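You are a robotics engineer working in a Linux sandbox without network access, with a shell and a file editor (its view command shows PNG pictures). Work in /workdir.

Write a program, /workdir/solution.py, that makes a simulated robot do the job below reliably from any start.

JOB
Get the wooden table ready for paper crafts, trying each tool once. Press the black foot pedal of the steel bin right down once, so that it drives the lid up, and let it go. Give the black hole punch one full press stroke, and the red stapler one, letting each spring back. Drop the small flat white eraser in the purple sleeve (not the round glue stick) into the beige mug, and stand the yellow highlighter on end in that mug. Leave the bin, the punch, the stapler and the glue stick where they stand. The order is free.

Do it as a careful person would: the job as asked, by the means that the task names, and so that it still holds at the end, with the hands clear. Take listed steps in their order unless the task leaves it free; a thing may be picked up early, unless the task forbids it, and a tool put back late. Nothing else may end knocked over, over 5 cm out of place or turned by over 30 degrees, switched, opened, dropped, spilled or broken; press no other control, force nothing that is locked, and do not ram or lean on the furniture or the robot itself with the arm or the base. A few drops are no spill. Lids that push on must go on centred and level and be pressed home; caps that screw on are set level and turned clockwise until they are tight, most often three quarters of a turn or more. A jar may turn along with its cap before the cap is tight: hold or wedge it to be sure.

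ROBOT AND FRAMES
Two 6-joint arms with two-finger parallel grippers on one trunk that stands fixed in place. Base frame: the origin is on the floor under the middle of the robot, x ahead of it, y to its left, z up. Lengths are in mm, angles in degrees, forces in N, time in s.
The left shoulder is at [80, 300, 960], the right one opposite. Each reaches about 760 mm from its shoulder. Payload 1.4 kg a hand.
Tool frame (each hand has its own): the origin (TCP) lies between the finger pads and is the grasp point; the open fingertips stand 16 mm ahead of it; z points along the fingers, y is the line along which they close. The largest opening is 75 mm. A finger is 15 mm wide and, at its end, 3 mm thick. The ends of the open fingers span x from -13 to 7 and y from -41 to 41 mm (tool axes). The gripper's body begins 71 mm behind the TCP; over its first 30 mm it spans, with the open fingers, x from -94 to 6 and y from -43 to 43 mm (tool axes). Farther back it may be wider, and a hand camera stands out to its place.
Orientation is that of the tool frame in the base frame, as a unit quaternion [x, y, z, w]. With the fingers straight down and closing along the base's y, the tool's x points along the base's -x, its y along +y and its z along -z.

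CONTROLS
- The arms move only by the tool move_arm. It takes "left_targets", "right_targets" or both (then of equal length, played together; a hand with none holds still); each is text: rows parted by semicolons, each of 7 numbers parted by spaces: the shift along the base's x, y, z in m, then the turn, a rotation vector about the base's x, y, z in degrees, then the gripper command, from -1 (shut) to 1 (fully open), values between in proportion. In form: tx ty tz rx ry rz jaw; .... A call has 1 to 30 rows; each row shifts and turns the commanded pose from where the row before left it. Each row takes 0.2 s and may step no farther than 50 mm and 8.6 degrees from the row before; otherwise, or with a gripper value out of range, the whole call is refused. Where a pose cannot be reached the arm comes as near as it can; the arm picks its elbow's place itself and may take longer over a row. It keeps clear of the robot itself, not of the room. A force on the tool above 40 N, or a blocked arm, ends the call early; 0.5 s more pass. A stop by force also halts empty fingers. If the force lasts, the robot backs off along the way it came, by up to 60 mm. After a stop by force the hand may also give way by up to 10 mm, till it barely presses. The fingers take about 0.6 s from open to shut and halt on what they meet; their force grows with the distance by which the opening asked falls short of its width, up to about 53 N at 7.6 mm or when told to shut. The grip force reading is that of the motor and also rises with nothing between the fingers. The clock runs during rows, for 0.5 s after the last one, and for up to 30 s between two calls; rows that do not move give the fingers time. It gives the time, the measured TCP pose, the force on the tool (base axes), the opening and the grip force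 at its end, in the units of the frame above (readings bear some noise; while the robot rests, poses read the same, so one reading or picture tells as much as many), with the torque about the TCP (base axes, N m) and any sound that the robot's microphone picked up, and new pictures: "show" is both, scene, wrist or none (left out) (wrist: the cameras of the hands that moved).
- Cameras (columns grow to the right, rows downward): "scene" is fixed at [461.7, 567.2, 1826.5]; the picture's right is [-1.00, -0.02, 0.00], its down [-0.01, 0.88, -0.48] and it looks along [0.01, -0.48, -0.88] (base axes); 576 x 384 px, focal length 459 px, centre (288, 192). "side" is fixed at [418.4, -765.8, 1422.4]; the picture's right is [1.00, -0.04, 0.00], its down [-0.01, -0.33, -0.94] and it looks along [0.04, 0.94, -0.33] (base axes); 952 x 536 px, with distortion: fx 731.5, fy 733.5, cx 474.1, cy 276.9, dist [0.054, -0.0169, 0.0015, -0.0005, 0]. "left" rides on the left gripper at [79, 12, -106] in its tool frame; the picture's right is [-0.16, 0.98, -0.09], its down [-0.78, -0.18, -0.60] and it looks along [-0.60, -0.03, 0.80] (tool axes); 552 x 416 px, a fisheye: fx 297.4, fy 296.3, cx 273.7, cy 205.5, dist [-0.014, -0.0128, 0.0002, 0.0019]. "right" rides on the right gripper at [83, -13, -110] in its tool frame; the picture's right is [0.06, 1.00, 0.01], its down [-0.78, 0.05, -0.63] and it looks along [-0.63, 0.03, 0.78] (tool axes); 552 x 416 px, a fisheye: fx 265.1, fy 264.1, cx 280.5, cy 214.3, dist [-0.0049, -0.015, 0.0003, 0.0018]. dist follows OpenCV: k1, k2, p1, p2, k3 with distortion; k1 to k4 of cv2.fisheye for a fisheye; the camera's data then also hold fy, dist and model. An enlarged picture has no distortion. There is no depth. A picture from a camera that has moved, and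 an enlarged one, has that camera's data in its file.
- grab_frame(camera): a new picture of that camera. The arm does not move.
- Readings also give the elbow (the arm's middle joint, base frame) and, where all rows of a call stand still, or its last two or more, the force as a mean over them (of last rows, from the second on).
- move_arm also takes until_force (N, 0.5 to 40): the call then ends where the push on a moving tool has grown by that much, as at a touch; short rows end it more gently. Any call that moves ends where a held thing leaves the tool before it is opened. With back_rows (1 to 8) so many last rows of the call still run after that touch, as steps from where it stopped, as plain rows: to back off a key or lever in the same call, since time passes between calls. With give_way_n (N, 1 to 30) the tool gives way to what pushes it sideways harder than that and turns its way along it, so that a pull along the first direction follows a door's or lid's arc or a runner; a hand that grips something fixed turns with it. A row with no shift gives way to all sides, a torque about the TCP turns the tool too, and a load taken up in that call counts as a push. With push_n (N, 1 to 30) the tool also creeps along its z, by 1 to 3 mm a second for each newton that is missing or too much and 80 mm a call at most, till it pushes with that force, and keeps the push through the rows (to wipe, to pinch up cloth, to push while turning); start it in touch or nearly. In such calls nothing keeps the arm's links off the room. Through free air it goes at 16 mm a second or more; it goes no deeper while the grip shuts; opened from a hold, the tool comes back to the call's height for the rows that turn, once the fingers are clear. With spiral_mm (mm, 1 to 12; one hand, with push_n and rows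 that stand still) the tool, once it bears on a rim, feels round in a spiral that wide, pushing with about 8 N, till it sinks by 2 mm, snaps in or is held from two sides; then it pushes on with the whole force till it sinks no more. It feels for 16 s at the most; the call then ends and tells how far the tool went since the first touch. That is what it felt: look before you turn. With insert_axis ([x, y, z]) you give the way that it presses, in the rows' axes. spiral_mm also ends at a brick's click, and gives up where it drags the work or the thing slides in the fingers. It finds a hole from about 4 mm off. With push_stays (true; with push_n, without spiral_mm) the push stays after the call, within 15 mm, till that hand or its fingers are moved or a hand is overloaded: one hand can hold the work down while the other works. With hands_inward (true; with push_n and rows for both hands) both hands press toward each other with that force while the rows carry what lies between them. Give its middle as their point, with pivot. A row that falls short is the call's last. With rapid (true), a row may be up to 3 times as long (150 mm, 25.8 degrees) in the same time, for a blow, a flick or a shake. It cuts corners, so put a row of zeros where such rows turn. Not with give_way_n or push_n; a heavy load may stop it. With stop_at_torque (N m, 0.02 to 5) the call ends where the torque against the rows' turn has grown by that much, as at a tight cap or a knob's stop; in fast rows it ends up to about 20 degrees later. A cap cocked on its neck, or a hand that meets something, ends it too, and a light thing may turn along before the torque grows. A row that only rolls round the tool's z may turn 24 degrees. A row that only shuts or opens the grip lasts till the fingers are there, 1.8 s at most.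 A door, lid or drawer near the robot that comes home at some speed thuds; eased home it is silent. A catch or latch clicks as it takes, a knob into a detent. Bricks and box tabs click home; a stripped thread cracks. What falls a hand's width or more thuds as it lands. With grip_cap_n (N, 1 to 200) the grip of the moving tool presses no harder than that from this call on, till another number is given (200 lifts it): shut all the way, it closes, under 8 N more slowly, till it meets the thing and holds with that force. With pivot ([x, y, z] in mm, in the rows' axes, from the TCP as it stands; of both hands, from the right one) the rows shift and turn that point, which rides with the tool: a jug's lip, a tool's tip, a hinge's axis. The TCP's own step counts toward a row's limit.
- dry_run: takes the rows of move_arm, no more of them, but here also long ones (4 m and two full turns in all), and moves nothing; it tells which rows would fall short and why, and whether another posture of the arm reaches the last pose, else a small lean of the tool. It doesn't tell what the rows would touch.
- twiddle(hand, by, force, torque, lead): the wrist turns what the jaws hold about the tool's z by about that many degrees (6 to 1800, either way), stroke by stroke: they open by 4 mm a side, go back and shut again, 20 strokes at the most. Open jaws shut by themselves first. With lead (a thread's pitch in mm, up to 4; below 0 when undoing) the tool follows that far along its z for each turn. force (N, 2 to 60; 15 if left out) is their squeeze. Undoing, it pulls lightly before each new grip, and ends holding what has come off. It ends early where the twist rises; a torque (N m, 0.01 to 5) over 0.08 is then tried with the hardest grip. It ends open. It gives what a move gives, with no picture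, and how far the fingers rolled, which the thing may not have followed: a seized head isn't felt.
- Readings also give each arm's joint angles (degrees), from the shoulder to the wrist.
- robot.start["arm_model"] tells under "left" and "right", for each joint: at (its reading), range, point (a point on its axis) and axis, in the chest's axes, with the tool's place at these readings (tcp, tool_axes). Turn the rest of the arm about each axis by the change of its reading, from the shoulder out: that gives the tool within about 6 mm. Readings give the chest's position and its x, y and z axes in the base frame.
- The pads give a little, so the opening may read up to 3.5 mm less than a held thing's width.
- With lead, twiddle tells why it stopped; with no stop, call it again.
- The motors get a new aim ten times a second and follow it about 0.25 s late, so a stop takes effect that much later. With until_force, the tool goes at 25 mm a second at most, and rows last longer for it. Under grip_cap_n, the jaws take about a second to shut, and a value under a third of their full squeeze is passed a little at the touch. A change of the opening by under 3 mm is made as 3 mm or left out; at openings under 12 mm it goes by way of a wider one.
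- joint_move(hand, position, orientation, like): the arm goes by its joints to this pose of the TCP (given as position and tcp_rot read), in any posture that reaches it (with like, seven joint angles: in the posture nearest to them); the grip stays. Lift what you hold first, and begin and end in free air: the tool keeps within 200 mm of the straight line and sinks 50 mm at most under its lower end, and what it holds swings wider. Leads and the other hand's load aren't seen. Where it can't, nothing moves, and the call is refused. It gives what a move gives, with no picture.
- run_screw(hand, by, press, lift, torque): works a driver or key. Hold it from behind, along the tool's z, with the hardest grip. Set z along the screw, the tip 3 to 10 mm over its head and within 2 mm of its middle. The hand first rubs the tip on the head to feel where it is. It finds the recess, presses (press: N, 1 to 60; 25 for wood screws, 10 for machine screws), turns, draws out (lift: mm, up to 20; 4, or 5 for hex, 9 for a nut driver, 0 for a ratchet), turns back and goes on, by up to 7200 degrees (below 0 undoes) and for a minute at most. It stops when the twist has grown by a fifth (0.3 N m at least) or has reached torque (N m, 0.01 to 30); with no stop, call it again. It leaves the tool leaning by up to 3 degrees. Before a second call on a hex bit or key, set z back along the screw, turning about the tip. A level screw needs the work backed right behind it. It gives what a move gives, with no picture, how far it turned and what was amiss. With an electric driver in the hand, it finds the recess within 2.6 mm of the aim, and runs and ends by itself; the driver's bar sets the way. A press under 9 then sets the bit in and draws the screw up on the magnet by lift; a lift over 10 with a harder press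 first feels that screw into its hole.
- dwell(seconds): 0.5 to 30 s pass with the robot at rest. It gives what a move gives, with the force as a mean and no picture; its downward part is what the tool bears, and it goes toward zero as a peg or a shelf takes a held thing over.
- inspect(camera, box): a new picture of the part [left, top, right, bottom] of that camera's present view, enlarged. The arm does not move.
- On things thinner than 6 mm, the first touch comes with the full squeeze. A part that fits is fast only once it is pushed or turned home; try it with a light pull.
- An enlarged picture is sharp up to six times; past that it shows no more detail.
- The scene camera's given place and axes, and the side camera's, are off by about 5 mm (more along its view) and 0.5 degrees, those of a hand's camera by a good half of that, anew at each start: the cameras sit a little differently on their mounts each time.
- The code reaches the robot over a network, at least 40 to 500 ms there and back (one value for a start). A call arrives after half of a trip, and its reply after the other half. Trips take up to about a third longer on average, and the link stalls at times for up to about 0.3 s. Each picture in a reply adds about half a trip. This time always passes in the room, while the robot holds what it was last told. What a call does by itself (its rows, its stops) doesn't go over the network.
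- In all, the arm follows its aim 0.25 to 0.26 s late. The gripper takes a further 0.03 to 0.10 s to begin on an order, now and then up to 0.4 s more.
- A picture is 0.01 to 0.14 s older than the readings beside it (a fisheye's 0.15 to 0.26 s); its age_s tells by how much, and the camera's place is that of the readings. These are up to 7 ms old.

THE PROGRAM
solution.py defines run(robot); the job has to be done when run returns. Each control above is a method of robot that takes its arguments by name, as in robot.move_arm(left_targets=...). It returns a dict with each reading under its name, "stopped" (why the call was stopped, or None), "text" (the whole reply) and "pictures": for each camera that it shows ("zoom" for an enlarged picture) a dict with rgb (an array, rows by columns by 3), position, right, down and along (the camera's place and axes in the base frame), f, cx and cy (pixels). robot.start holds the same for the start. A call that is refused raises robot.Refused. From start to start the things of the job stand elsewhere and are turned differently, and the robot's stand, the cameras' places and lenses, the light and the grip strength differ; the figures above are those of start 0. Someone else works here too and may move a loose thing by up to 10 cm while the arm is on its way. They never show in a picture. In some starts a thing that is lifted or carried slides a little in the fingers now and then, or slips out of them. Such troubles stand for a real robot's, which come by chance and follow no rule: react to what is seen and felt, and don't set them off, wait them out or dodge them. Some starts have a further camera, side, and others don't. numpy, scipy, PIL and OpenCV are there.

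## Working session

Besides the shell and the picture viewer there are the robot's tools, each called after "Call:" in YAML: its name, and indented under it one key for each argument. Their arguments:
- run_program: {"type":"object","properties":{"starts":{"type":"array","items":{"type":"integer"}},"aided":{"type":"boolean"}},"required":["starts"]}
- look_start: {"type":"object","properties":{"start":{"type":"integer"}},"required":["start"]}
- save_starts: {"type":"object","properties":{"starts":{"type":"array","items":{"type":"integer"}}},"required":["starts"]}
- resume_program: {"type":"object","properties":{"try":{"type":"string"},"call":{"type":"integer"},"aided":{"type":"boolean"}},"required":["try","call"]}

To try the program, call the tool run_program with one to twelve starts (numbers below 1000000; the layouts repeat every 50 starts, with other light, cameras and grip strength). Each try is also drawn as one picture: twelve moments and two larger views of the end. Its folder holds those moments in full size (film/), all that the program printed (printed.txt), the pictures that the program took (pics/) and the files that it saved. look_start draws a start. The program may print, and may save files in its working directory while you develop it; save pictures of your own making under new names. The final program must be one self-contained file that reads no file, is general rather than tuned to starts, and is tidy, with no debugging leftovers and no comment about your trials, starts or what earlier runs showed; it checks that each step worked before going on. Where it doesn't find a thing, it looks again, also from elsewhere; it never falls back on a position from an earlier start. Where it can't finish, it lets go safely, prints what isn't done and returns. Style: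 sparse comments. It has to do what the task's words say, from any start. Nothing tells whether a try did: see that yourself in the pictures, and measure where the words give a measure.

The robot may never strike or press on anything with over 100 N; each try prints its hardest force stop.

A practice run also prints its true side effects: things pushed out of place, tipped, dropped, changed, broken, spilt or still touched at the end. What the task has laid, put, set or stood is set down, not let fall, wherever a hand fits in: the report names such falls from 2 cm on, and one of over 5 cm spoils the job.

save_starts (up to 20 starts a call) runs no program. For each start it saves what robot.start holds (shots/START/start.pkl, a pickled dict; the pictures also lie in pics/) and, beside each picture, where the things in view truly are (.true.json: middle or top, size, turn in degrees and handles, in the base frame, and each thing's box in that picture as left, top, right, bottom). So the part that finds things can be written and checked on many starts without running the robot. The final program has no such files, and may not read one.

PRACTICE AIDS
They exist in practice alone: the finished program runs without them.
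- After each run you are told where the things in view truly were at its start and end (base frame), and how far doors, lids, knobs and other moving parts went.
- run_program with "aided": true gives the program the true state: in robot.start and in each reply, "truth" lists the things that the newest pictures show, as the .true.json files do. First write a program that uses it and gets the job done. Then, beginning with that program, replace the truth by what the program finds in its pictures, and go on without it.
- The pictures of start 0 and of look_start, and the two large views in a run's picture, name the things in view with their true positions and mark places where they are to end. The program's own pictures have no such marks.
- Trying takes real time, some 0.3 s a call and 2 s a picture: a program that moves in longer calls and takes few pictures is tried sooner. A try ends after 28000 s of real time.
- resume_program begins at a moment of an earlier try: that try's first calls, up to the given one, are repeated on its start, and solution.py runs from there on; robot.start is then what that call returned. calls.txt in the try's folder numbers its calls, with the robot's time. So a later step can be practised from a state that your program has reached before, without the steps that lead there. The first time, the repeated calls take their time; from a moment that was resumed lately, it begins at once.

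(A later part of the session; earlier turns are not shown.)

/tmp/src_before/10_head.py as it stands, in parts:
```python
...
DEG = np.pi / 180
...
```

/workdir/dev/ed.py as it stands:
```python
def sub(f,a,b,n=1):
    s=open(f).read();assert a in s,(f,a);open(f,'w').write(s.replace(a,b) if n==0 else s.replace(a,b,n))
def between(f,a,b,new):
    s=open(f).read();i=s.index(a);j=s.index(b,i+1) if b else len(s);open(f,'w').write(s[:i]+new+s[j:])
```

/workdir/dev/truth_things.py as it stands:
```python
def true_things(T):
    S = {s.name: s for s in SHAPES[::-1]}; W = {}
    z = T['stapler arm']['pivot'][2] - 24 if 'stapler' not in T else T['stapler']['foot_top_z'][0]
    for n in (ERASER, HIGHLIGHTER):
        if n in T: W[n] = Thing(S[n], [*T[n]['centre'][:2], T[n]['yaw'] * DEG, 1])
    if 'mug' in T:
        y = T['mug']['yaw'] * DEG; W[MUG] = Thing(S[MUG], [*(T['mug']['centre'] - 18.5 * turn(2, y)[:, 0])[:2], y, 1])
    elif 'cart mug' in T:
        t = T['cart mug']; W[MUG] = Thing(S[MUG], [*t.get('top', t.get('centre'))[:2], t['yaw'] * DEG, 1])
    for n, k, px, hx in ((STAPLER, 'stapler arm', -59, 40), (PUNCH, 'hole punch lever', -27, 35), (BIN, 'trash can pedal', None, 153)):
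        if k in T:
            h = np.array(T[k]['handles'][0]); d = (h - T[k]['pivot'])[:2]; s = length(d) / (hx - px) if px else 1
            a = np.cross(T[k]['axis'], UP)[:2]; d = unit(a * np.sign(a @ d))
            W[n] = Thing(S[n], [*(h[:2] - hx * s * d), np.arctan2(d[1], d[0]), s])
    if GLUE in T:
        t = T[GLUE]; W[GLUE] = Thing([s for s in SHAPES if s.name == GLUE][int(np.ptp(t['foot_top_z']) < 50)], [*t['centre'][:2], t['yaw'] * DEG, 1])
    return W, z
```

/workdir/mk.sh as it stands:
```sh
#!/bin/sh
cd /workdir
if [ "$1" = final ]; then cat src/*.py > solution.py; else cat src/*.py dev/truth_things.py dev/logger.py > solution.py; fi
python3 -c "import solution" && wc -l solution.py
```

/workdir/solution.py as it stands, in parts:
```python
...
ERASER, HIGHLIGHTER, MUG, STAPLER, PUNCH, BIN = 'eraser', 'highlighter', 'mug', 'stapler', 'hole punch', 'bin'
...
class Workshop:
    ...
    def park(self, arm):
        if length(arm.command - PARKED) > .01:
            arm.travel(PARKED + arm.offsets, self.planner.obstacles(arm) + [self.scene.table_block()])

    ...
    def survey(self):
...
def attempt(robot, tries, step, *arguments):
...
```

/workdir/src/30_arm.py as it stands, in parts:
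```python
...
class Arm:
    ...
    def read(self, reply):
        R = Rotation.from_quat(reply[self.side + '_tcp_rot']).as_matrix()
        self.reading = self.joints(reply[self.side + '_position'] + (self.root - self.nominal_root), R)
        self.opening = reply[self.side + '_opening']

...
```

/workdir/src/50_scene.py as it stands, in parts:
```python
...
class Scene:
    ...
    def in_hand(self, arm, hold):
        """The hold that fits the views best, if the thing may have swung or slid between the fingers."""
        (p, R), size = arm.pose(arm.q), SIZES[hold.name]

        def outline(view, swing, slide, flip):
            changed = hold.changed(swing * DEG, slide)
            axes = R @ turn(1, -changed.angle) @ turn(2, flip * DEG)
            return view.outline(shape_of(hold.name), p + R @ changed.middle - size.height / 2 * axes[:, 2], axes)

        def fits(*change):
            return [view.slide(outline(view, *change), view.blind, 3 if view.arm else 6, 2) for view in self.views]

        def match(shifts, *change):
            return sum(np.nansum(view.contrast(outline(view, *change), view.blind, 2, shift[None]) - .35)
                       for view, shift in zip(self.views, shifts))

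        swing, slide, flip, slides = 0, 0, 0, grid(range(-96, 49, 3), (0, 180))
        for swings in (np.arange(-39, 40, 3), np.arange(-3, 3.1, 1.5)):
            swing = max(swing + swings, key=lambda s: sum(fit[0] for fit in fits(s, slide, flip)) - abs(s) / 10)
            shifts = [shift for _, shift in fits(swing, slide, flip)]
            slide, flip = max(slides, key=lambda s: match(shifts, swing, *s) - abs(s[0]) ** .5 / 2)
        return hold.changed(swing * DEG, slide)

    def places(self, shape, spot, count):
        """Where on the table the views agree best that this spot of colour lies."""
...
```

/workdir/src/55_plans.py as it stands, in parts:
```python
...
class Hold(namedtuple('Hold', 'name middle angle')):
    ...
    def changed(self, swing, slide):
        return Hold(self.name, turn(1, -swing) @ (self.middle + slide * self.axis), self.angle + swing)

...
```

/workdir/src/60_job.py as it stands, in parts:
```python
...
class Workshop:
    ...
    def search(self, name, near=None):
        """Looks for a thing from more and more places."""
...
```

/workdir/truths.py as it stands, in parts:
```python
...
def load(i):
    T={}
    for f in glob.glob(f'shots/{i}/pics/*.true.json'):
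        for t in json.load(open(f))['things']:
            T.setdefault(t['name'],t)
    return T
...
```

```bash
cd /workdir && python3 - <<'E'
import glob,re,numpy as np
for f in sorted(glob.glob('runs/02[4-7]_start*/notes.txt')):
    o=[]
    for l in open(f):
        m=re.search(r'in hand highlighter \[(.*?)\] (-?\d+) -> \[(.*?)\] (-?\d+) true \[(.*?)\]',l)
        if m:
            a=np.radians(float(m[4]));ax=np.array([np.cos(a),0,np.sin(a)]);b,e,t=(np.array(m[i].split(),float) for i in(1,3,5))
            o.append(f'prior{(b-t)@ax:+.0f} est{(e-t)@ax:+.0f} sw{int(m[4])-int(m[2]):+d}')
    print(f[5:-10],' | '.join(o))
E
```

```text
024_start151 prior+0 est+9 sw+3 | prior+8 est-4 sw+0 | prior-4 est+5 sw+0
024_start152 prior-7 est-7 sw+2
024_start154 prior+1 est+1 sw+0
024_start155 prior-6 est-6 sw+9 | prior-6 est-6 sw+2
024_start156 prior-2 est-2 sw+2
024_start157 prior+1 est+1 sw+2
024_start158 prior-2 est-2 sw+2
024_start159 prior-0 est-0 sw+1
024_start160 prior+1 est+2 sw-2
024_start161 prior+1 est+0 sw+3 | prior+0 est-3 sw+0
024_start162 prior+3 est+2 sw+4 | prior+3 est+2 sw+2
024_start163 prior-2 est-3 sw+6 | prior-3 est-3 sw+0
025_start165 prior-3 est+3 sw-2 | prior+3 est+0 sw+4 | prior-0 est+1 sw-4
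025_start166 prior+0 est+0 sw+1
025_start167 prior-4 est-4 sw+4 | prior-3 est-3 sw+2
025_start168 prior+1 est+1 sw+2
025_start169 prior+1 est+1 sw+2
025_start171 prior-4 est-4 sw+0
025_start172 prior-2 est-2 sw+0
025_start174 prior-2 est-2 sw+1
025_start175 prior-1 est-1 sw+3 | prior-1 est-1 sw+0
025_start176 prior+0 est+0 sw+0
025_start177 prior-1 est-1 sw+3 | prior-2 est-2 sw-2
025_start207 prior-1 est-1 sw+0
026_start159 prior+1 est+6 sw+2 | prior+7 est+1 sw+0 | prior-0 est-0 sw+0
026_start168 prior+2 est+1 sw+2
026_start171 prior-4 est-4 sw+0
026_start175 prior+0 est+0 sw+0
026_start178 prior-3 est-3 sw+0
026_start179 
026_start181 prior+1 est+1 sw+2
026_start182 prior-2 est-2 sw+1
026_start183 prior+2 est+2 sw+3 | prior+1 est+2 sw-3 | prior+1 est+1 sw+2
026_start184 prior-2 est+4 sw+2 | prior+3 est+9 sw+0 | prior+10 est+4 sw+1
026_start185 prior-0 est-0 sw+0
026_start187 prior-2 est+4 sw+0 | prior+4 est+7 sw+0
027_start123 prior+2 est+7 sw+3 | prior+7 est-5 sw+0 | prior-5 est-5 sw+0
027_start129 prior+1 est+9 sw+3 | prior+9 est+6 sw-3 | prior+6 est-4 sw+3
027_start159 prior-0 est+9 sw+3 | prior+8 est+8 sw+0
027_start165 prior-4 est+4 sw+4 | prior+4 est-8 sw+0 | prior-7 est-8 sw+4
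027_start167 prior-12 est-11 sw-2
027_start179 prior-1 est+4 sw+3 | prior+3 est+3 sw+0
```

```bash
cd /workdir && python3 - <<'E'
exec(open('/workdir/dev/ed.py').read())
f='src/50_scene.py'
sub(f,"        return hold.changed(swing * DEG, slide)\n\n    def places","        return hold.changed(swing * DEG, slide if abs(slide) > 12 else 0)\n\n    def places")
sub(f,"if the thing may have swung or slid between the fingers.","if the thing has swung or clearly slid between the fingers.")
E
awk 'length>120' src/*.py; ./mk.sh; cat dev/logger.py | head -90
```

```text
1573 solution.py


import pickle, traceback
NO_SIDE = False
LOG = dict(views=[], truth={}, notes=[])
np.set_printoptions(precision=1, suppress=True, linewidth=190)
def note(*a):
    LOG['notes'].append(f"[{LOG.get('calls', 0)}|{len(LOG['views']) - 2}] " + ' '.join(map(str, a)))
def hook(cls, name, before=None, after=None):
    f = getattr(cls, name)
    def g(*a, **k):
        if before: before(*a, **k)
        r = f(*a, **k)
        if after: after(r, *a, **k)
        return r
    setattr(cls, name, g)
def _view(self, camera, picture):
    pic = dict(picture); pic['rgb'] = cv2.imencode('.png', picture['rgb'])[1]
    LOG['views'].append((camera, pic, [(a.reading.copy(), a.opening) for a in self.arms], dict(LOG['truth']), len(self.views), list(self.things), LOG.get('hold')))
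hook(Scene, 'add_view', _view)
def _err(sc, n):
    try:
        W, z = true_things(LOG['truth']); d = sc.things[n].place - W[n].place
        return f'err({d[0]:.0f},{d[1]:.0f},{sc.table - z:.0f},{(d[2] / DEG + 180) % 360 - 180:.0f})'
    except KeyError: return ''
hook(Scene, 'find', None, lambda r, s, n, *a: note('find', n, r and s.things[n].place, _err(s, n)))
hook(Workshop, 'all_in_place', None, lambda r, s, a, n, **k: note('in place', n, r, {k[:3]: s.scene.votes(k) for k in s.scene.things}, _err(s.scene, n)))
def _plan(p, s, n, *a):
    R = np.reshape(p.turns, (-1, 3, 3))[-1]; LOG['plan'] = p; LOG['scene'] = s.scene; LOG['hold'] = p.hold and tuple(p.hold)
    note('plan', n, p.arm.side, f'cost {p.cost:.0f} tilt {tilt(R):.0f} bank {np.arcsin(R[2, 1]) / DEG:.0f}', p.hold and round(p.hold.angle / DEG), p.direct, p.way(s.scene.table)[-1] / DEG)
hook(Workshop, 'approach', None, _plan)
def _moved(r, a, *x, **k):
    p = LOG.get('plan')
    if not p or p.arm is not a: return
    P, R = a.pose(a.q); d = P - p.goal(LOG['scene'].table)
    if length(d) > 60: return
    n = p.thing.shape.name; T = LOG['truth']; key = {BIN: 'trash can pedal', PUNCH: 'hole punch lever', STAPLER: 'stapler arm'}.get(n)
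    R0 = np.reshape(p.turns, (-1, 3, 3))[-1]
    extra = (T.get(key, {}).get('now'), T.get('trash can lid', {}).get('now') if n == BIN else '', f"F={np.array(LOG.get('forces', [])[1:])}") if key else ()
    note('   at', d @ turn(2, p.thing.place[2]), f'rot {angle_between(R, R0) / DEG:.0f} lag {angle_between(R, a.pose(a.aim)[1]) / DEG:.0f} aimz {a.pose(a.aim)[0][2] - P[2]:.0f} open {a.opening}', LOG['last'].get(a.side + '_ft_force'), *extra, LOG['last'].get('sound', ''))
    LOG['forces'] = []
hook(Arm, 'follow', None, _moved)
hook(Arm, 'rest', None, _moved)
hook(Arm, 'strained', lambda a, q, f: q.ndim == 1 and LOG.setdefault('forces', []).append(round(-f[2], 1)))
hook(Workshop, 'still_there', None, lambda r, s, a, n: r or note('GONE', n))
def _inhand(r, s, a, h):
    p, R = a.pose(a.q); T = LOG['truth']; e = ''
    if h.name in T and 'mug' in T:
        W, z = true_things(T); e = (T[h.name]['centre'] + np.r_[(s.things[MUG].place - W[MUG].place)[:2], s.table - z] - p) @ R
    note('in hand', h.name, h.middle, round(h.angle / DEG), '->', r.middle, round(r.angle / DEG), 'true', e)
hook(Scene, 'in_hand', None, _inhand)
def _floor(r, s, v, n):
    T = LOG['truth']; e = ''
    if n in T and 'mug' in T: e = np.r_[T[n]['centre'][:2] - true_things(T)[0][MUG].place[:2], T[n]['yaw'] % 360]
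    note('on floor', np.r_[r[:2], r[2] / DEG], 'true', e, 'eye', v.eye - s.things[MUG].point(s.table))
hook(Scene, 'on_mug_floor', None, _floor)
hook(Scene, 'shows_in_mug', None, lambda r, s, v, n: note('shows', n, r))
hook(Workshop, 'bear_down', None, lambda r, s, p, t, a, d: note('depths', p.thing.shape.name, '' if r else 'SLID', np.array(d[2:])))
hook(Workshop, 'lay_down', lambda s: (note('LAY'), LOG.pop('plan', 0)))
hook(Trouble, '__init__', lambda s, *a: note('TROUBLE', *a))

class Spy:
    def __init__(s, r):
        if NO_SIDE: r.start['pictures'].pop('side', 0)
        s.r = r; s.start = r.start; s.Refused = r.Refused; s.note(r.start); LOG['start'] = r.start; LOG['calls'] = 0
    def note(s, reply):
        LOG['calls'] = LOG.get('calls', 0) + 1
        for t in reply.get('truth') or []:
            o = LOG['truth'].get(t['name'])
            if o and 'size' in t and 'centre' in t and length(np.subtract(t['centre'], o['centre'])) > 4: note('      truth', t['name'], o['centre'], '->', t['centre'], t['yaw'], t['tilt'])
            LOG['truth'][t['name']] = t
        LOG['last'] = reply
        return reply
    def __getattr__(s, k):
        return lambda **kw: s.note(getattr(s.r, k)(**kw))

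_run = run
def run(robot):
    try: _run(Spy(robot))
    except Exception: traceback.print_exc(limit=-3); note(traceback.format_exc())
    finally:
        LOG.pop('plan', 0); LOG.pop('scene', 0)
        pickle.dump(LOG, open('log.pkl', 'wb')); open('notes.txt', 'w').write('\n'.join(LOG['notes']) + '\n')
```

Call:
run_program:
  starts: [200,203,205,208,210,213,214,220,223,230,236,229]
  aided: true

```text
start 200: the program ran to its end; ended at 226 s after 142 calls; force stops 0; side effects: none; picture: runs/028_start200/film.png
truly, at the start (base frame, mm): trash can pedal middle [644.0, -54.0, 939.0], turned to -0.0 degrees (shut 0.0, open 6.0); hole punch lever middle [677.0, 106.0, 954.0], turned to -0.0 degrees (shut 0.0, open 16.0); stapler arm middle [541.0, 18.0, 943.0], turned to -0.0 degrees (shut 0.0, open 9.0); eraser middle [484.0, 173.0, 906.0], turned -16.0 degrees; cart mug top [611.0, 245.0, 905.0], turned -121.0 degrees; highlighter middle [487.0, 368.0, 909.0], turned -131.0 degrees; mug middle [601.0, 229.0, 950.0], turned -121.0 degrees; stapler middle [541.0, 19.0, 917.0], turned -103.0 degrees; hole punch middle [683.0, 98.0, 918.0], turned -144.0 degrees
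truly, at the end (base frame, mm): trash can pedal middle [643.0, -54.0, 939.0], turned to -0.0 degrees (shut 0.0, open 6.0); hole punch lever middle [677.0, 106.0, 954.0], turned to -0.0 degrees (shut 0.0, open 16.0); stapler arm middle [541.0, 18.0, 943.0], turned to -0.0 degrees (shut 0.0, open 9.0); eraser middle [611.0, 242.0, 911.0], turned -6.0 degrees; cart mug top [611.0, 245.0, 905.0], turned -121.0 degrees; highlighter middle [607.0, 266.0, 966.0], turned -29.0 degrees; mug middle [601.0, 229.0, 950.0], turned -121.0 degrees; stapler middle [541.0, 19.0, 917.0], turned -103.0 degrees
truly, parts that move: trash can pedal turns from 0 (shut) to 6 (open) degrees: -0 at the start, -0 to 6.5 on the way, -0 at the end; hole punch lever turns from 0 (shut) to 16 (open) degrees: -0 at the start, -0 to 16 on the way, -0 at the end; stapler arm turns from 0 (shut) to 9 (open) degrees: -0 at the start, -0 to 9 on the way, -0 at the end; trash can lid turns from 0 (shut) to 94 (open) degrees: -0 at the start, -0 to 24.8 on the way, -0 at the end
Done.

start 203: the program ran to its end; ended at 260 s after 157 calls; force stops 0; side effects: none; picture: runs/028_start203/film.png
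truly, at the start (base frame, mm): trash can pedal middle [626.0, -131.0, 930.0], turned to -0.0 degrees (shut 0.0, open 6.0); hole punch lever middle [712.0, 115.0, 944.0], turned to -0.0 degrees (shut 0.0, open 16.0); stapler arm middle [571.0, 41.0, 930.0], turned to -0.0 degrees (shut 0.0, open 9.0); eraser middle [507.0, 141.0, 896.0], turned -117.0 degrees; cart mug top [594.0, 285.0, 896.0], turned -47.0 degrees; highlighter middle [539.0, 432.0, 899.0], turned 63.0 degrees; mug middle [606.0, 272.0, 941.0], turned -47.0 degrees; stapler middle [571.0, 42.0, 906.0], turned -87.0 degrees; hole punch middle [717.0, 123.0, 908.0], turned -30.0 degrees; trash can middle [775.0, -120.0, 1063.0], turned -85.0 degrees
truly, at the end (base frame, mm): trash can pedal middle [626.0, -131.0, 930.0], turned to -0.0 degrees (shut 0.0, open 6.0); hole punch lever middle [712.0, 115.0, 944.0], turned to -0.0 degrees (shut 0.0, open 16.0); stapler arm middle [571.0, 41.0, 930.0], turned to -0.0 degrees (shut 0.0, open 9.0); eraser middle [594.0, 303.0, 901.0], turned 174.0 degrees; cart mug top [594.0, 285.0, 896.0], turned -47.0 degrees; highlighter middle [594.0, 278.0, 957.0], turned 52.0 degrees; mug middle [606.0, 272.0, 941.0], turned -47.0 degrees; stapler middle [571.0, 42.0, 906.0], turned -86.0 degrees
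truly, parts that move: trash can pedal turns from 0 (shut) to 6 (open) degrees: -0 at the start, -0 to 6.5 on the way, -0 at the end; hole punch lever turns from 0 (shut) to 16 (open) degrees: -0 at the start, -0 to 16 on the way, -0 at the end; stapler arm turns from 0 (shut) to 9 (open) degrees: -0 at the start, -0 to 9 on the way, -0 at the end; trash can lid turns from 0 (shut) to 94 (open) degrees: -0 at the start, -0 to 23.6 on the way, -0 at the end
the highlighter is not in the hand
Done.

start 205: the program ran to its end; ended at 237 s after 151 calls; force stops 0; side effects: none; picture: runs/028_start205/film.png
truly, at the start (base frame, mm): trash can pedal middle [557.0, -141.0, 938.0], turned to -0.0 degrees (shut 0.0, open 6.0); hole punch lever middle [630.0, 97.0, 955.0], turned to -0.0 degrees (shut 0.0, open 16.0); stapler arm middle [486.0, 24.0, 940.0], turned to -0.0 degrees (shut 0.0, open 9.0); eraser middle [440.0, 156.0, 905.0], turned -19.0 degrees; cart mug top [533.0, 235.0, 904.0], turned -10.0 degrees; highlighter middle [434.0, 396.0, 908.0], turned 151.0 degrees; mug middle [551.0, 232.0, 949.0], turned -10.0 degrees; stapler middle [487.0, 25.0, 915.0], turned -134.0 degrees; trash can middle [685.0, -220.0, 1072.0], turned -121.0 degrees; hole punch middle [640.0, 96.0, 918.0], turned -94.0 degrees; glue stick middle [730.0, 301.0, 945.0], turned 95.0 degrees
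truly, at the end (base frame, mm): trash can pedal middle [557.0, -141.0, 938.0], turned to -0.0 degrees (shut 0.0, open 6.0); hole punch lever middle [630.0, 97.0, 955.0], turned to -0.0 degrees (shut 0.0, open 16.0); stapler arm middle [486.0, 24.0, 940.0], turned to -0.0 degrees (shut 0.0, open 9.0); eraser middle [531.0, 234.0, 910.0], turned -7.0 degrees; cart mug top [533.0, 235.0, 904.0], turned -10.0 degrees; highlighter middle [529.0, 210.0, 965.0], turned -56.0 degrees; mug middle [551.0, 232.0, 949.0], turned -10.0 degrees; stapler middle [487.0, 25.0, 915.0], turned -134.0 degrees; trash can middle [685.0, -220.0, 1072.0], turned -121.0 degrees; hole punch middle [640.0, 96.0, 918.0], turned -94.0 degrees
truly, parts that move: trash can pedal turns from 0 (shut) to 6 (open) degrees: -0 at the start, -0 to 6.5 on the way, -0 at the end; hole punch lever turns from 0 (shut) to 16 (open) degrees: -0 at the start, -0 to 16 on the way, -0 at the end; stapler arm turns from 0 (shut) to 9 (open) degrees: -0 at the start, -0 to 9 on the way, -0 at the end; trash can lid turns from 0 (shut) to 94 (open) degrees: -0 at the start, -0 to 23.1 on the way, -0 at the end
Done.

start 208: the program ran to its end; ended at 266 s after 172 calls; force stops 0; side effects: none; picture: runs/028_start208/film.png
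truly, at the start (base frame, mm): trash can pedal middle [628.0, -206.0, 937.0], turned to -0.0 degrees (shut 0.0, open 6.0); hole punch lever middle [713.0, 63.0, 954.0], turned to -0.0 degrees (shut 0.0, open 16.0); stapler arm middle [569.0, -14.0, 942.0], turned to -0.0 degrees (shut 0.0, open 9.0); eraser middle [512.0, 128.0, 904.0], turned 78.0 degrees; cart mug top [637.0, 218.0, 903.0], turned 37.0 degrees; highlighter middle [618.0, 323.0, 907.0], turned 41.0 degrees; mug middle [652.0, 229.0, 948.0], turned 37.0 degrees; stapler middle [568.0, -13.0, 915.0], turned -63.0 degrees; hole punch middle [718.0, 72.0, 917.0], turned -31.0 degrees; trash can middle [778.0, -208.0, 1071.0], turned -91.0 degrees; glue stick middle [824.0, 241.0, 944.0], turned 153.0 degrees
truly, at the end (base frame, mm): trash can pedal middle [628.0, -206.0, 937.0], turned to -0.0 degrees (shut 0.0, open 6.0); hole punch lever middle [713.0, 63.0, 954.0], turned to -0.0 degrees (shut 0.0, open 16.0); stapler arm middle [569.0, -14.0, 942.0], turned to -0.0 degrees (shut 0.0, open 9.0); eraser middle [645.0, 210.0, 909.0], turned -166.0 degrees; cart mug top [637.0, 218.0, 903.0], turned 37.0 degrees; highlighter middle [626.0, 226.0, 964.0], turned -59.0 degrees; mug middle [652.0, 229.0, 948.0], turned 37.0 degrees; stapler middle [568.0, -13.0, 915.0], turned -63.0 degrees
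truly, parts that move: trash can pedal turns from 0 (shut) to 6 (open) degrees: -0 at the start, -0 to 6.5 on the way, -0 at the end; hole punch lever turns from 0 (shut) to 16 (open) degrees: -0 at the start, -0 to 16 on the way, -0 at the end; stapler arm turns from 0 (shut) to 9 (open) degrees: -0 at the start, -0 to 9 on the way, -0 at the end; trash can lid turns from 0 (shut) to 94 (open) degrees: -0 at the start, -0 to 26.2 on the way, -0 at the end
Done.

start 210: the program ran to its end; ended at 247 s after 145 calls; force stops 0; side effects: none; picture: runs/028_start210/film.png
truly, at the start (base frame, mm): trash can pedal middle [485.0, -244.0, 933.0], turned to -0.0 degrees (shut 0.0, open 6.0); hole punch lever middle [670.0, 75.0, 949.0], turned to -0.0 degrees (shut 0.0, open 16.0); stapler arm middle [523.0, 13.0, 935.0], turned to -0.0 degrees (shut 0.0, open 9.0); eraser middle [480.0, 143.0, 900.0], turned 32.0 degrees; cart mug top [588.0, 216.0, 899.0], turned -18.0 degrees; highlighter middle [524.0, 468.0, 903.0], turned -7.0 degrees; mug middle [605.0, 211.0, 944.0], turned -18.0 degrees; trash can middle [635.0, -242.0, 1067.0], turned -89.0 degrees; stapler middle [523.0, 14.0, 910.0], turned -67.0 degrees; hole punch middle [676.0, 83.0, 912.0], turned -37.0 degrees
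truly, at the end (base frame, mm): trash can pedal middle [485.0, -244.0, 933.0], turned to -0.0 degrees (shut 0.0, open 6.0); hole punch lever middle [670.0, 75.0, 949.0], turned to -0.0 degrees (shut 0.0, open 16.0); stapler arm middle [523.0, 13.0, 935.0], turned to -0.0 degrees (shut 0.0, open 9.0); eraser middle [593.0, 215.0, 905.0], turned -28.0 degrees; cart mug top [588.0, 216.0, 899.0], turned -18.0 degrees; highlighter middle [569.0, 201.0, 960.0], turned -78.0 degrees; mug middle [605.0, 211.0, 944.0], turned -18.0 degrees; trash can middle [635.0, -242.0, 1067.0], turned -89.0 degrees; trash can lid middle [634.0, -242.0, 1257.0], turned to -0.0 degrees (shut 0.0, open 94.0); stapler middle [523.0, 14.0, 910.0], turned -67.0 degrees
truly, parts that move: trash can pedal turns from 0 (shut) to 6 (open) degrees: -0 at the start, -0 to 6.5 on the way, -0 at the end; hole punch lever turns from 0 (shut) to 16 (open) degrees: -0 at the start, -0 to 16 on the way, -0 at the end; stapler arm turns from 0 (shut) to 9 (open) degrees: -0 at the start, -0 to 9 on the way, -0 at the end; trash can lid turns from 0 (shut) to 94 (open) degrees: -0 at the start, -0 to 27.1 on the way, -0 at the end
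Done.

start 213: the program ran to its end; ended at 310 s after 180 calls; force stops 0; side effects: none; picture: runs/028_start213/film.png
truly, at the start (base frame, mm): trash can pedal middle [532.0, -417.0, 939.0], turned to -0.0 degrees (shut 0.0, open 6.0); hole punch lever middle [695.0, -63.0, 954.0], turned to -0.0 degrees (shut 0.0, open 16.0); stapler arm middle [520.0, -141.0, 940.0], turned to -0.0 degrees (shut 0.0, open 9.0); eraser middle [453.0, -28.0, 906.0], turned 54.0 degrees; cart mug top [590.0, 95.0, 905.0], turned 81.0 degrees; highlighter middle [532.0, 273.0, 908.0], turned -19.0 degrees; mug middle [593.0, 113.0, 950.0], turned 81.0 degrees; stapler middle [521.0, -140.0, 916.0], turned -119.0 degrees; trash can middle [648.0, -321.0, 1072.0], turned -50.0 degrees
truly, at the end (base frame, mm): trash can pedal middle [532.0, -417.0, 939.0], turned to -0.0 degrees (shut 0.0, open 6.0); hole punch lever middle [696.0, -63.0, 954.0], turned to -0.0 degrees (shut 0.0, open 16.0); stapler arm middle [520.0, -141.0, 940.0], turned to -0.0 degrees (shut 0.0, open 9.0); eraser middle [583.0, 107.0, 911.0], turned 42.0 degrees; cart mug top [590.0, 95.0, 905.0], turned 81.0 degrees; highlighter middle [612.0, 104.0, 966.0], turned 10.0 degrees; stapler middle [521.0, -140.0, 916.0], turned -119.0 degrees; trash can middle [648.0, -321.0, 1072.0], turned -50.0 degrees; mug middle [593.0, 113.0, 950.0], turned 81.0 degrees; trash can lid middle [647.0, -322.0, 1263.0], turned to -0.0 degrees (shut 0.0, open 94.0)
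truly, parts that move: trash can pedal turns from 0 (shut) to 6 (open) degrees: -0 at the start, -0 to 6.5 on the way, -0 at the end; hole punch lever turns from 0 (shut) to 16 (open) degrees: -0 at the start, -0 to 16 on the way, -0 at the end; stapler arm turns from 0 (shut) to 9 (open) degrees: -0 at the start, -0 to 9 on the way, -0 at the end; trash can lid turns from 0 (shut) to 94 (open) degrees: -0 at the start, -0 to 23.7 on the way, -0 at the end
Done.

start 214: the program ran to its end; ended at 287 s after 183 calls; force stops 0; side effects: none; picture: runs/028_start214/film.png
truly, at the start (base frame, mm): trash can pedal middle [664.0, -172.0, 933.0], turned to -0.0 degrees (shut 0.0, open 6.0); hole punch lever middle [701.0, 5.0, 948.0], turned to -0.0 degrees (shut 0.0, open 16.0); stapler arm middle [542.0, -48.0, 934.0], turned to -0.0 degrees (shut 0.0, open 9.0); eraser middle [510.0, 134.0, 900.0], turned 121.0 degrees; cart mug top [635.0, 139.0, 899.0], turned -13.0 degrees; highlighter middle [548.0, 239.0, 902.0], turned -165.0 degrees; mug middle [652.0, 135.0, 944.0], turned -13.0 degrees; stapler middle [541.0, -47.0, 910.0], turned -54.0 degrees; trash can middle [737.0, -303.0, 1066.0], turned -151.0 degrees; hole punch middle [711.0, 4.0, 912.0], turned -95.0 degrees
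truly, at the end (base frame, mm): trash can pedal middle [664.0, -173.0, 933.0], turned to -0.0 degrees (shut 0.0, open 6.0); hole punch lever middle [701.0, 5.0, 948.0], turned to -0.0 degrees (shut 0.0, open 16.0); stapler arm middle [542.0, -48.0, 934.0], turned to -0.0 degrees (shut 0.0, open 9.0); eraser middle [632.0, 136.0, 905.0], turned 173.0 degrees; cart mug top [635.0, 139.0, 899.0], turned -13.0 degrees; highlighter middle [633.0, 159.0, 960.0], turned -28.0 degrees; stapler middle [541.0, -47.0, 910.0], turned -54.0 degrees; mug middle [652.0, 135.0, 944.0], turned -13.0 degrees
truly, parts that move: trash can pedal turns from 0 (shut) to 6 (open) degrees: -0 at the start, -0 to 6.5 on the way, -0 at the end; hole punch lever turns from 0 (shut) to 16 (open) degrees: -0 at the start, -0 to 16 on the way, -0 at the end; stapler arm turns from 0 (shut) to 9 (open) degrees: -0 at the start, -0 to 9 on the way, -0 at the end; trash can lid turns from 0 (shut) to 94 (open) degrees: -0 at the start, -0 to 26.5 on the way, -0 at the end
the eraser is not in the hand
Done.

start 220: the program ran to its end; ended at 216 s after 144 calls; force stops 0; side effects: none; picture: runs/028_start220/film.png
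truly, at the start (base frame, mm): trash can pedal middle [651.0, -351.0, 937.0], turned to -0.0 degrees (shut 0.0, open 6.0); hole punch lever middle [771.0, 64.0, 952.0], turned to -0.0 degrees (shut 0.0, open 16.0); stapler arm middle [613.0, -9.0, 938.0], turned to -0.0 degrees (shut 0.0, open 9.0); eraser middle [542.0, 136.0, 904.0], turned 11.0 degrees; cart mug top [728.0, 297.0, 903.0], turned -172.0 degrees; highlighter middle [586.0, 413.0, 907.0], turned 38.0 degrees; mug middle [710.0, 294.0, 948.0], turned -172.0 degrees; stapler middle [613.0, -8.0, 914.0], turned -114.0 degrees
truly, at the end (base frame, mm): trash can pedal middle [651.0, -351.0, 937.0], turned to -0.0 degrees (shut 0.0, open 6.0); hole punch lever middle [771.0, 64.0, 952.0], turned to -0.0 degrees (shut 0.0, open 16.0); stapler arm middle [613.0, -9.0, 938.0], turned to -0.0 degrees (shut 0.0, open 9.0); eraser middle [731.0, 308.0, 914.0], turned -2.0 degrees; cart mug top [728.0, 297.0, 903.0], turned -172.0 degrees; highlighter middle [727.0, 292.0, 955.0], turned -20.0 degrees; stapler middle [613.0, -8.0, 914.0], turned -114.0 degrees; mug middle [710.0, 294.0, 948.0], turned -172.0 degrees
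truly, parts that move: trash can pedal turns from 0 (shut) to 6 (open) degrees: -0 at the start, -0 to 6.5 on the way, -0 at the end; hole punch lever turns from 0 (shut) to 16 (open) degrees: -0 at the start, -0 to 16 on the way, -0 at the end; stapler arm turns from 0 (shut) to 9 (open) degrees: -0 at the start, -0 to 9 on the way, -0 at the end; trash can lid turns from 0 (shut) to 94 (open) degrees: -0 at the start, -0 to 26.5 on the way, -0 at the end
Done.

start 223: the program ran to its end; ended at 242 s after 163 calls; force stops 0; side effects: none; picture: runs/028_start223/film.png
truly, at the start (base frame, mm): trash can pedal middle [528.0, -220.0, 933.0], turned to -0.0 degrees (shut 0.0, open 6.0); hole punch lever middle [692.0, 61.0, 950.0], turned to -0.0 degrees (shut 0.0, open 16.0); stapler arm middle [521.0, 4.0, 937.0], turned to -0.0 degrees (shut 0.0, open 9.0); eraser middle [487.0, 160.0, 900.0], turned 139.0 degrees; cart mug top [638.0, 291.0, 899.0], turned -32.0 degrees; highlighter middle [582.0, 398.0, 902.0], turned -123.0 degrees; mug middle [653.0, 281.0, 944.0], turned -32.0 degrees; stapler middle [523.0, 5.0, 911.0], turned -148.0 degrees; trash can middle [672.0, -262.0, 1066.0], turned -106.0 degrees
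truly, at the end (base frame, mm): trash can pedal middle [528.0, -220.0, 933.0], turned to -0.0 degrees (shut 0.0, open 6.0); hole punch lever middle [693.0, 61.0, 950.0], turned to -0.0 degrees (shut 0.0, open 16.0); stapler arm middle [521.0, 4.0, 937.0], turned to -0.0 degrees (shut 0.0, open 9.0); eraser middle [642.0, 281.0, 905.0], turned 154.0 degrees; cart mug top [638.0, 291.0, 899.0], turned -32.0 degrees; highlighter middle [645.0, 306.0, 960.0], turned -29.0 degrees; mug middle [653.0, 281.0, 944.0], turned -32.0 degrees; trash can middle [672.0, -262.0, 1066.0], turned -106.0 degrees; stapler middle [523.0, 5.0, 911.0], turned -148.0 degrees; trash can lid middle [671.0, -262.0, 1257.0], turned to -0.0 degrees (shut 0.0, open 94.0)
truly, parts that move: trash can pedal turns from 0 (shut) to 6 (open) degrees: -0 at the start, -0 to 6.5 on the way, -0 at the end; hole punch lever turns from 0 (shut) to 16 (open) degrees: -0 at the start, -0 to 16 on the way, -0 at the end; stapler arm turns from 0 (shut) to 9 (open) degrees: -0 at the start, -0 to 9 on the way, -0 at the end; trash can lid turns from 0 (shut) to 94 (open) degrees: -0 at the start, -0 to 25.8 on the way, -0 at the end
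Done.

start 230: the program ran to its end; ended at 270 s after 140 calls; force stops 0; side effects: none; picture: runs/028_start230/film.png
truly, at the start (base frame, mm): trash can pedal middle [704.0, -402.0, 944.0], turned to -0.0 degrees (shut 0.0, open 6.0); hole punch lever middle [759.0, 15.0, 960.0], turned to -0.0 degrees (shut 0.0, open 16.0); stapler arm middle [609.0, -68.0, 949.0], turned to -0.0 degrees (shut 0.0, open 9.0); eraser middle [545.0, 50.0, 911.0], turned 116.0 degrees; cart mug top [716.0, 183.0, 910.0], turned 54.0 degrees; highlighter middle [529.0, 308.0, 914.0], turned -29.0 degrees; stapler middle [610.0, -67.0, 922.0], turned -127.0 degrees; mug middle [726.0, 198.0, 955.0], turned 54.0 degrees; trash can middle [813.0, -299.0, 1078.0], turned -47.0 degrees
truly, at the end (base frame, mm): trash can pedal middle [704.0, -402.0, 944.0], turned to -0.0 degrees (shut 0.0, open 6.0); hole punch lever middle [760.0, 16.0, 960.0], turned to -0.0 degrees (shut 0.0, open 16.0); stapler arm middle [609.0, -68.0, 949.0], turned to -0.0 degrees (shut 0.0, open 9.0); eraser middle [718.0, 188.0, 916.0], turned 151.0 degrees; cart mug top [716.0, 183.0, 910.0], turned 54.0 degrees; highlighter middle [701.0, 171.0, 971.0], turned -133.0 degrees; stapler middle [610.0, -67.0, 922.0], turned -127.0 degrees
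truly, parts that move: trash can pedal turns from 0 (shut) to 6 (open) degrees: -0 at the start, -0 to 6.5 on the way, -0 at the end; hole punch lever turns from 0 (shut) to 16 (open) degrees: -0 at the start, -0 to 15.5 on the way, -0 at the end; stapler arm turns from 0 (shut) to 9 (open) degrees: -0 at the start, -0 to 9 on the way, -0 at the end; trash can lid turns from 0 (shut) to 94 (open) degrees: -0 at the start, -0 to 25.1 on the way, -0 at the end
Done.

start 236: the program ran to its end; ended at 241 s after 160 calls; force stops 0; side effects: none; picture: runs/028_start236/film.png
truly, at the start (base frame, mm): trash can pedal middle [571.0, -283.0, 943.0], turned to -0.0 degrees (shut 0.0, open 6.0); hole punch lever middle [772.0, 26.0, 960.0], turned to -0.0 degrees (shut 0.0, open 16.0); stapler arm middle [629.0, -42.0, 944.0], turned to -0.0 degrees (shut 0.0, open 9.0); eraser middle [549.0, 67.0, 910.0], turned 86.0 degrees; cart mug top [695.0, 164.0, 909.0], turned -133.0 degrees; highlighter middle [586.0, 254.0, 913.0], turned 111.0 degrees; mug middle [683.0, 150.0, 954.0], turned -133.0 degrees; stapler middle [630.0, -41.0, 920.0], turned -149.0 degrees; trash can middle [721.0, -275.0, 1077.0], turned -87.0 degrees
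truly, at the end (base frame, mm): trash can pedal middle [571.0, -283.0, 943.0], turned to -0.0 degrees (shut 0.0, open 6.0); hole punch lever middle [773.0, 26.0, 960.0], turned to -0.0 degrees (shut 0.0, open 16.0); stapler arm middle [629.0, -42.0, 944.0], turned to -0.0 degrees (shut 0.0, open 9.0); eraser middle [687.0, 152.0, 915.0], turned 138.0 degrees; cart mug top [696.0, 163.0, 909.0], turned -133.0 degrees; highlighter middle [708.0, 169.0, 970.0], turned 58.0 degrees; stapler middle [630.0, -41.0, 920.0], turned -149.0 degrees; trash can middle [721.0, -275.0, 1077.0], turned -87.0 degrees; mug middle [683.0, 150.0, 954.0], turned -133.0 degrees
truly, parts that move: trash can pedal turns from 0 (shut) to 6 (open) degrees: -0 at the start, -0 to 6.5 on the way, -0 at the end; hole punch lever turns from 0 (shut) to 16 (open) degrees: -0 at the start, -0 to 16 on the way, -0 at the end; stapler arm turns from 0 (shut) to 9 (open) degrees: -0 at the start, -0 to 9 on the way, -0 at the end; trash can lid turns from 0 (shut) to 94 (open) degrees: -0 at the start, -0 to 21.2 on the way, -0 at the end
the highlighter is not in the hand
Done.

start 229: the program ran to its end; ended at 280 s after 181 calls; force stops 0; side effects: none; picture: runs/028_start229/film.png
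truly, at the start (base frame, mm): trash can pedal middle [600.0, -344.0, 948.0], turned to -0.0 degrees (shut 0.0, open 6.0); hole punch lever middle [709.0, -78.0, 963.0], turned to -0.0 degrees (shut 0.0, open 16.0); stapler arm middle [560.0, -151.0, 948.0], turned to -0.0 degrees (shut 0.0, open 9.0); eraser middle [516.0, -8.0, 914.0], turned -63.0 degrees; cart mug top [576.0, 154.0, 914.0], turned 148.0 degrees; highlighter middle [673.0, 259.0, 917.0], turned -152.0 degrees; mug middle [561.0, 164.0, 959.0], turned 148.0 degrees; stapler middle [561.0, -150.0, 924.0], turned -105.0 degrees
truly, at the end (base frame, mm): trash can pedal middle [600.0, -344.0, 948.0], turned to -0.0 degrees (shut 0.0, open 6.0); hole punch lever middle [710.0, -78.0, 963.0], turned to -0.0 degrees (shut 0.0, open 16.0); stapler arm middle [560.0, -151.0, 948.0], turned to -0.0 degrees (shut 0.0, open 9.0); eraser middle [585.0, 161.0, 919.0], turned -24.0 degrees; cart mug top [576.0, 154.0, 914.0], turned 148.0 degrees; highlighter middle [570.0, 146.0, 975.0], turned -29.0 degrees; stapler middle [561.0, -150.0, 924.0], turned -105.0 degrees; mug middle [561.0, 164.0, 959.0], turned 148.0 degrees
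truly, parts that move: trash can pedal turns from 0 (shut) to 6 (open) degrees: -0 at the start, -0 to 6.5 on the way, -0 at the end; hole punch lever turns from 0 (shut) to 16 (open) degrees: -0 at the start, -0 to 16 on the way, -0 at the end; stapler arm turns from 0 (shut) to 9 (open) degrees: -0 at the start, -0 to 9 on the way, -0 at the end; trash can lid turns from 0 (shut) to 94 (open) degrees: -0 at the start, -0 to 18.8 on the way, -0 at the end
Done.
```

```bash
cd /workdir && python3 dev/sum.py runs/028_* | cut -c1-420; grep -A22 "plan hole" runs/028_start230/notes.txt | cut -c1-150;  grep -A22 "plan highl" runs/028_start220/notes.txt | cut -c1-150
```

```text
028_start200 bin:r73t41(6.5@21.0 F[23.3, 25.6] x1 tr25.7) hol:l64t46(16.0@16.0 F[21.0] x14 tr17.) sta:l49t25(9.0@21.0 F[28.5] x7 tr21.1) era:l54t20 mug:l51t40  [-1.3 -1.5 0. ] true [ 0.5 -2.9 354. ]  hig:l61t30 mug:l33t59 mug:l34t54 upright | Done. [141
028_start203 bin:r59t30(6.5@21.0 F[24.3, 29.0] x6 tr29.4) hol:l72t50(16.0@13.5 F[18.5] x12 tr16.5) sta:l49t20(9.0@21.0 F[28.5] x8 tr19.7) era:l59t10 mug:l45t35  [ 1.7 18.3 170. ] true [ 0.6 17.5 174. ]  hig:l67t25 {[121|28] GONE highlighter} {[127|31] TROUBLE the highlighter is not in the hand} hig:l22t30 mug:l9t60 {[154|41] shows highlighter False} {[156|43] shows highlighter False} upright | Done. [156
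028_start205 bin:r44t27(6.5@21.0 F[26.0] x5 tr26.4) hol:l59t40(16.0@18.5 F[24.8, 28.2] x13 tr17.) sta:l44t30(9.0@21.0 F[28.5] x6 tr15.9) {[92|19] in place eraser False } era:l51t20 mug:l48t30  [ -1.5 1.2 350. ] true [ -1.8 -1.2 353. ]  hig:l49t20 mug:l33t71 upright | Done. [150
028_start208 bin:r56t31(6.5@21.0 F[27.4, 29.0] x6 tr29.3) hol:l85t61(16.0@13.5 F[18.7, 24.6] x12 tr11.2) sta:l57t40(9.0@18.5 F[23.5] x10 tr15.1) era:l78t22 mug:l56t50  [ 7.7 -7.8 200. ] true [ 7.8 -7.9 194. ]  hig:l116t33 {[128|28] LAY} hig:l29t21 mug:l17t67 upright | Done. [171
028_start210 bin:r43t25(6.5@21.0 F[28.5] x6 tr26.4) hol:l66t45(16.0@18.5 F[22.7, 25.5] x11 tr19.1) sta:l39t25(9.0@18.5 F[23.5] x8 tr16.) era:l62t21 mug:l51t40  [ 6.7 0.2 330. ] true [ 5.6 -1.7 332. ]  hig:l80t30 mug:l24t57 mug:l26t55 upright | Done. [144
028_start213 bin:r37t22(6.5@23.5 F[28.5] x5 tr33.6) hol:r76t40(16.0@13.5 F[18.5] x19 tr16.6) sta:r41t25(9.0@18.5 F[23.5] x3 tr19.2) {[89|19] in place eraser False } era:r68t20 mug:r65t65 {[116|29] shows eraser False} {[118|31] shows eraser False} {[118|31] shows eraser False}  [ -5.4 3.3 310. ] true [-7.1 12.3 42. ]  hig:l85t20 {[136|35] LAY} hig:l30t20 mug:l20t72 upright | Done. [179
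028_start214 bin:r63t40(6.5@21.0 F[23.0, 28.8] x4 tr26.5) hol:l84t67(16.0@13.5 F[19.8, 26.1] x12 tr11.2) sta:r48t30(9.0@18.5 F[23.5] x6 tr12.9) era:l66t21 {[98|21] GONE eraser} {[104|24] TROUBLE the eraser is not in the hand} era:l74t40 mug:l58t50  [ -1.6 -2.5 180. ] true [ -2. -3.2 173. ]  hig:l106t20 {[145|36] LAY} hig:l45t20 mug:l36t69 upright | Done. [182
028_start220 bin:r56t30(6.5@21.0 F[25.7, 27.9] x4 tr29.1) hol:l98t65(16.0@16.0 F[17.9, 23.5] x8 tr11.7) sta:l68t40(9.0@21.0 F[21.6, 28.4] x6 tr11.6) era:l70t21 mug:l63t65  [ -1.9 -4.6 260. ] true [ 2.7 11.4 358. ]  hig:l92t20 mug:l22t76 mug:l16t75 lean35 | Done. [143
028_start223 bin:r39t25(6.5@21.0 F[26.0] x4 tr30.1) hol:l72t46(16.0@16.0 F[18.5] x12 tr14.7) sta:l51t35(9.0@21.0 F[23.5] x5 tr14.6) {[90|21] in place eraser False } era:l55t20 mug:l51t45  [ 3.3 -9.4 160. ] true [ 4.7 -9.8 154. ]  hig:l80t28 mug:l11t71 mug:l13t65 mug:l12t68 upright | Done. [162
028_start229 bin:r52t27(6.5@21.0 F[28.5] x6 tr30.7) hol:r79t50(16.0@13.5 F[19.8, 26.1] x10 tr13.5) sta:r50t30(9.0@21.0 F[28.5] x2 tr16.8) era:l63t30 mug:l55t45  [ 4.2 7.9 340. ] true [ 8.3 5.8 336. ]  hig:l122t42 {[125|26] LAY} hig:l28t30 mug:l9t61 mug:l9t58 mug:l9t55 upright | Done. [180
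028_start230 bin:r71t40(6.5@21.0 F[21.0, 27.6] x4 tr24.7) hol:l111t60(15.5@!!! F[16.5, 21.7] x8 tr12.6) sta:r69t45(9.0@21.0 F[21.2, 27.9] x-1 tr12.4) era:l75t30 mug:l65t65  [ -0.9 1.8 150. ] true [ 1.9 5. 151. ]  hig:l84t30 mug:l28t59 mug:l37t57 upright | Done. [139
028_start236 {[22|7] find mug False } bin:r48t28(6.5@21.0 F[28.5] x4 tr34.8) hol:l136t70(16.0@16.0 F[17.2, 22.6] x10 tr13.1) sta:r73t41(9.0@18.5 F[21.5, 24.7] x-1 tr15.5) era:l89t25 mug:l62t60  [ -6.5 -9.5 130. ] true [ -8.6 -11.5 138. ]  hig:l24t21 {[126|33] GONE highlighter} {[132|36] TROUBLE the highlighter is not in the hand} hig:l80t28 mug:l9t71 upright | Done. [159
[47|12] plan hole punch left cost 111 tilt 60 bank -57 None True [ -20.    64.1   37.    18.9   -3.2 -103.2]
[48|12]    at [ 0.1 -0.6 21.6] rot 1 lag 1 aimz -8 open 0.0 [-14.1, 5.0, -2.5] -0.0  F=[] 
[49|12]    at [-0.4 -0.2  8.9] rot 0 lag 0 aimz -8 open 0.0 [3.9, -1.2, 1.9] -0.0  F=[] 
[51|13]    at [-0.2  2.8  1.3] rot 2 lag 2 aimz -13 open 0.0 [-7.1, 2.4, 0.7] -0.0  F=[] 
[52|13]    at [0.4 0.9 0.3] rot 1 lag 8 aimz -47 open 0.0 [10.2, -3.4, 4.3] 0.6  F=[3.5] 
[53|13]    at [ 2.2 -0.1 -4.2] rot 0 lag 13 aimz -76 open 0.0 [-3.7, 2.3, 4.1] 2.6  F=[6.] 
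[54|13]    at [  4.1  -2.4 -10. ] rot 1 lag 17 aimz -106 open 0.0 [-3.9, 1.7, 7.8] 6.1  F=[8.5] 
[55|13]    at [  6.   -2.7 -16.8] rot 1 lag 23 aimz -135 open 0.0 [4.1, 0.0, 11.4] 10.1  F=[11.] 
[56|13]    at [  6.8  -3.2 -19.7] rot 1 lag 29 aimz -166 open 0.0 [3.9, -1.8, 13.1] 11.4  F=[13.5] 
[57|13]    at [  8.2  -3.7 -24.8] rot 1 lag 34 aimz -190 open 0.0 [-3.5, 1.4, 15.3] 14.1  F=[16.] 
[58|13]    at [  8.4  -3.9 -29.3] rot 1 lag 35 aimz -195 open 0.0 [-3.1, 1.4, 15.1] 15.5  F=[16.5 21.7] 
[58|13] depths hole punch  [-2.8 -0.8  2.4  6.5  6.2  8.8 12.6]
[59|13]    at [  8.3  -3.9 -29. ] rot 1 lag 35 aimz -195 open 0.0 [-3.3, 1.2, 16.1] 15.5  F=[] 
[60|13]    at [  2.1 -29.4  39.2] rot 1 lag 1 aimz 8 open 0.0 [10.4, -4.5, 1.5] -0.0  F=[] 
[65|15] in place stapler True {'sta': 1, 'hig': 2, 'era': 1, 'mug': 0, 'hol': 2, 'bin': 1, 'glu': 1, 'nap': 2} err(1,-1,1,-1)
[65|15] plan stapler right cost 69 tilt 45 bank -30 None True [ 28.1  51.6  41.4  42.   -2.7 -42.3]
[66|15]    at [-3.3  0.7 17.4] rot 1 lag 1 aimz -3 open 0.0 [-12.9, -7.6, -4.8] -0.0  F=[] 
[67|15]    at [ 1.7 -0.7 10.7] rot 1 lag 1 aimz -6 open 0.0 [-0.4, 0.3, 1.5] -0.0  F=[] 
[68|15]    at [ 2.3 -1.5  2.2] rot 0 lag 0 aimz 2 open 0.0 [12.4, 5.8, 4.2] -0.0  F=[] 
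[69|15]    at [ 0.  -0.4  2. ] rot 0 lag 0 aimz 3 open 0.0 [10.5, 4.4, 3.4] -0.0  F=[] 
[71|16]    at [ 1.  -1.   1.2] rot 1 lag 1 aimz -2 open 0.0 [0.7, 1.3, 0.2] -0.0  F=[] 
[72|16]    at [-3.1  0.7  0.7] rot 1 lag 5 aimz -30 open 0.0 [5.7, 3.0, 4.5] -0.0  F=[3.5] 
[73|16]    at [-1.9  0.7 -1.1] rot 1 lag 9 aimz -49 open 0.0 [2.2, 1.7, 7.5] 0.0  F=[6.] 
[111|27] plan highlighter left cost 92 tilt 20 bank 0 20 True [ -1.   40.6  71.3  60.5  18.6 112.7]
[112|27]    at [-2.6 -2.9 30.1] rot 1 lag 1 aimz -8 open 68.8 [0.4, -0.6, 2.0] 
[113|27]    at [ 0.9 -0.1  1.3] rot 1 lag 1 aimz -12 open 68.8 [2.4, -0.7, 5.7] 
[114|27]    at [ 0.7 -0.2  1.2] rot 1 lag 1 aimz -15 open 68.8 [5.1, -1.5, 6.9] 
[115|27]    at [ 0.7 -0.2  1. ] rot 2 lag 2 aimz -16 open 68.8 [4.5, -2.6, 6.8] 
[117|28]       truth highlighter [586.0, 413.0, 907.0] -> [560.0, 443.0, 906.0] 76.0 167
[117|28]    at [-2.6  5.1  0. ] rot 2 lag 2 aimz -16 open 15.8 [0.9, -1.4, 6.8] 
[118|28]       truth highlighter [560.0, 443.0, 906.0] -> [559.0, 438.0, 959.0] 76.0 168
[118|28]    at [-7.4 -1.2 55.8] rot 1 lag 1 aimz 3 open 15.8 [-2.4, 0.2, -1.6] 
[119|28]       truth highlighter [559.0, 438.0, 959.0] -> [736.0, 294.0, 1075.0] -48.0 85
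[122|30] in place mug True {'sta': 1, 'mug': 1, 'hol': 1, 'bin': 1, 'glu': 0, 'nap': 1} err(0,-1,-2,-1)
[122|30] plan mug left cost 22 tilt 76 bank 0 20 True [-0.6 44.2 68.3 -8.   0.6 -0.2]
[124|32] in hand highlighter [43.2  0.  24.5] 20 -> [44.4  0.  22.2] 17 true [53.5 -5.5 30.5]
[125|32]       truth highlighter [736.0, 294.0, 1075.0] -> [742.0, 288.0, 1079.0] -53.0 85
[129|35] in place mug True {'sta': 2, 'mug': 1, 'hol': 2, 'bin': 2, 'glu': 0, 'nap': 2} err(-0,-0,-2,-1)
[129|35] plan mug left cost 16 tilt 75 bank -2 17 True [ 0.2 46.1 64.4 -5.5 -0.7 -1.9]
[131|37] in hand highlighter [44.4  0.  22.2] 17 -> [43.9  0.  23.4] 18 true [53.1 -8.5 30.8]
[132|37]       truth highlighter [742.0, 288.0, 1079.0] -> [756.0, 289.0, 965.0] -57.0 87
[132|37]    at [ 0.4 -1.  11.7] rot 1 lag 1 aimz 3 open 15.7 [8.4, -0.3, 1.7] 
[133|37]    at [-1.9  0.3 10.9] rot 1 lag 1 aimz -8 open 15.7 [3.4, 0.5, 2.4] 
[134|37]    at [-1.5 -0.3 10.9] rot 2 lag 2 aimz -8 open 15.7 [6.7, -0.9, 3.3] 
[135|37]    at [-1.   0.1 10.8] rot 2 lag 2 aimz -8 open 15.7 [12.1, -0.1, 2.7] 
[139|40]       truth highlighter [756.0, 289.0, 965.0] -> [753.0, 293.0, 964.0] -58.0 85
```

```bash
cd /workdir && ./mk.sh && cat >> solution.py <<'E'

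BRIEF_LAG = 58 * DEG
def _run(robot):
    shop = Workshop(robot)
    shop.survey()
    attempt(robot, 1, shop.press, PUNCH)
    for arm in shop.arms: shop.park(arm)
E
python3 - <<'E'
import pickle
s=pickle.load(open('/workdir/shots/0/start.pkl','rb'))
for j in s['arm_model']['left']['joints'] if 'joints' in s['arm_model']['left'] else s['arm_model']['left']: print(j)
E
```

```text
1573 solution.py
at
range
point
axis
slides
tcp
tool_axes
```

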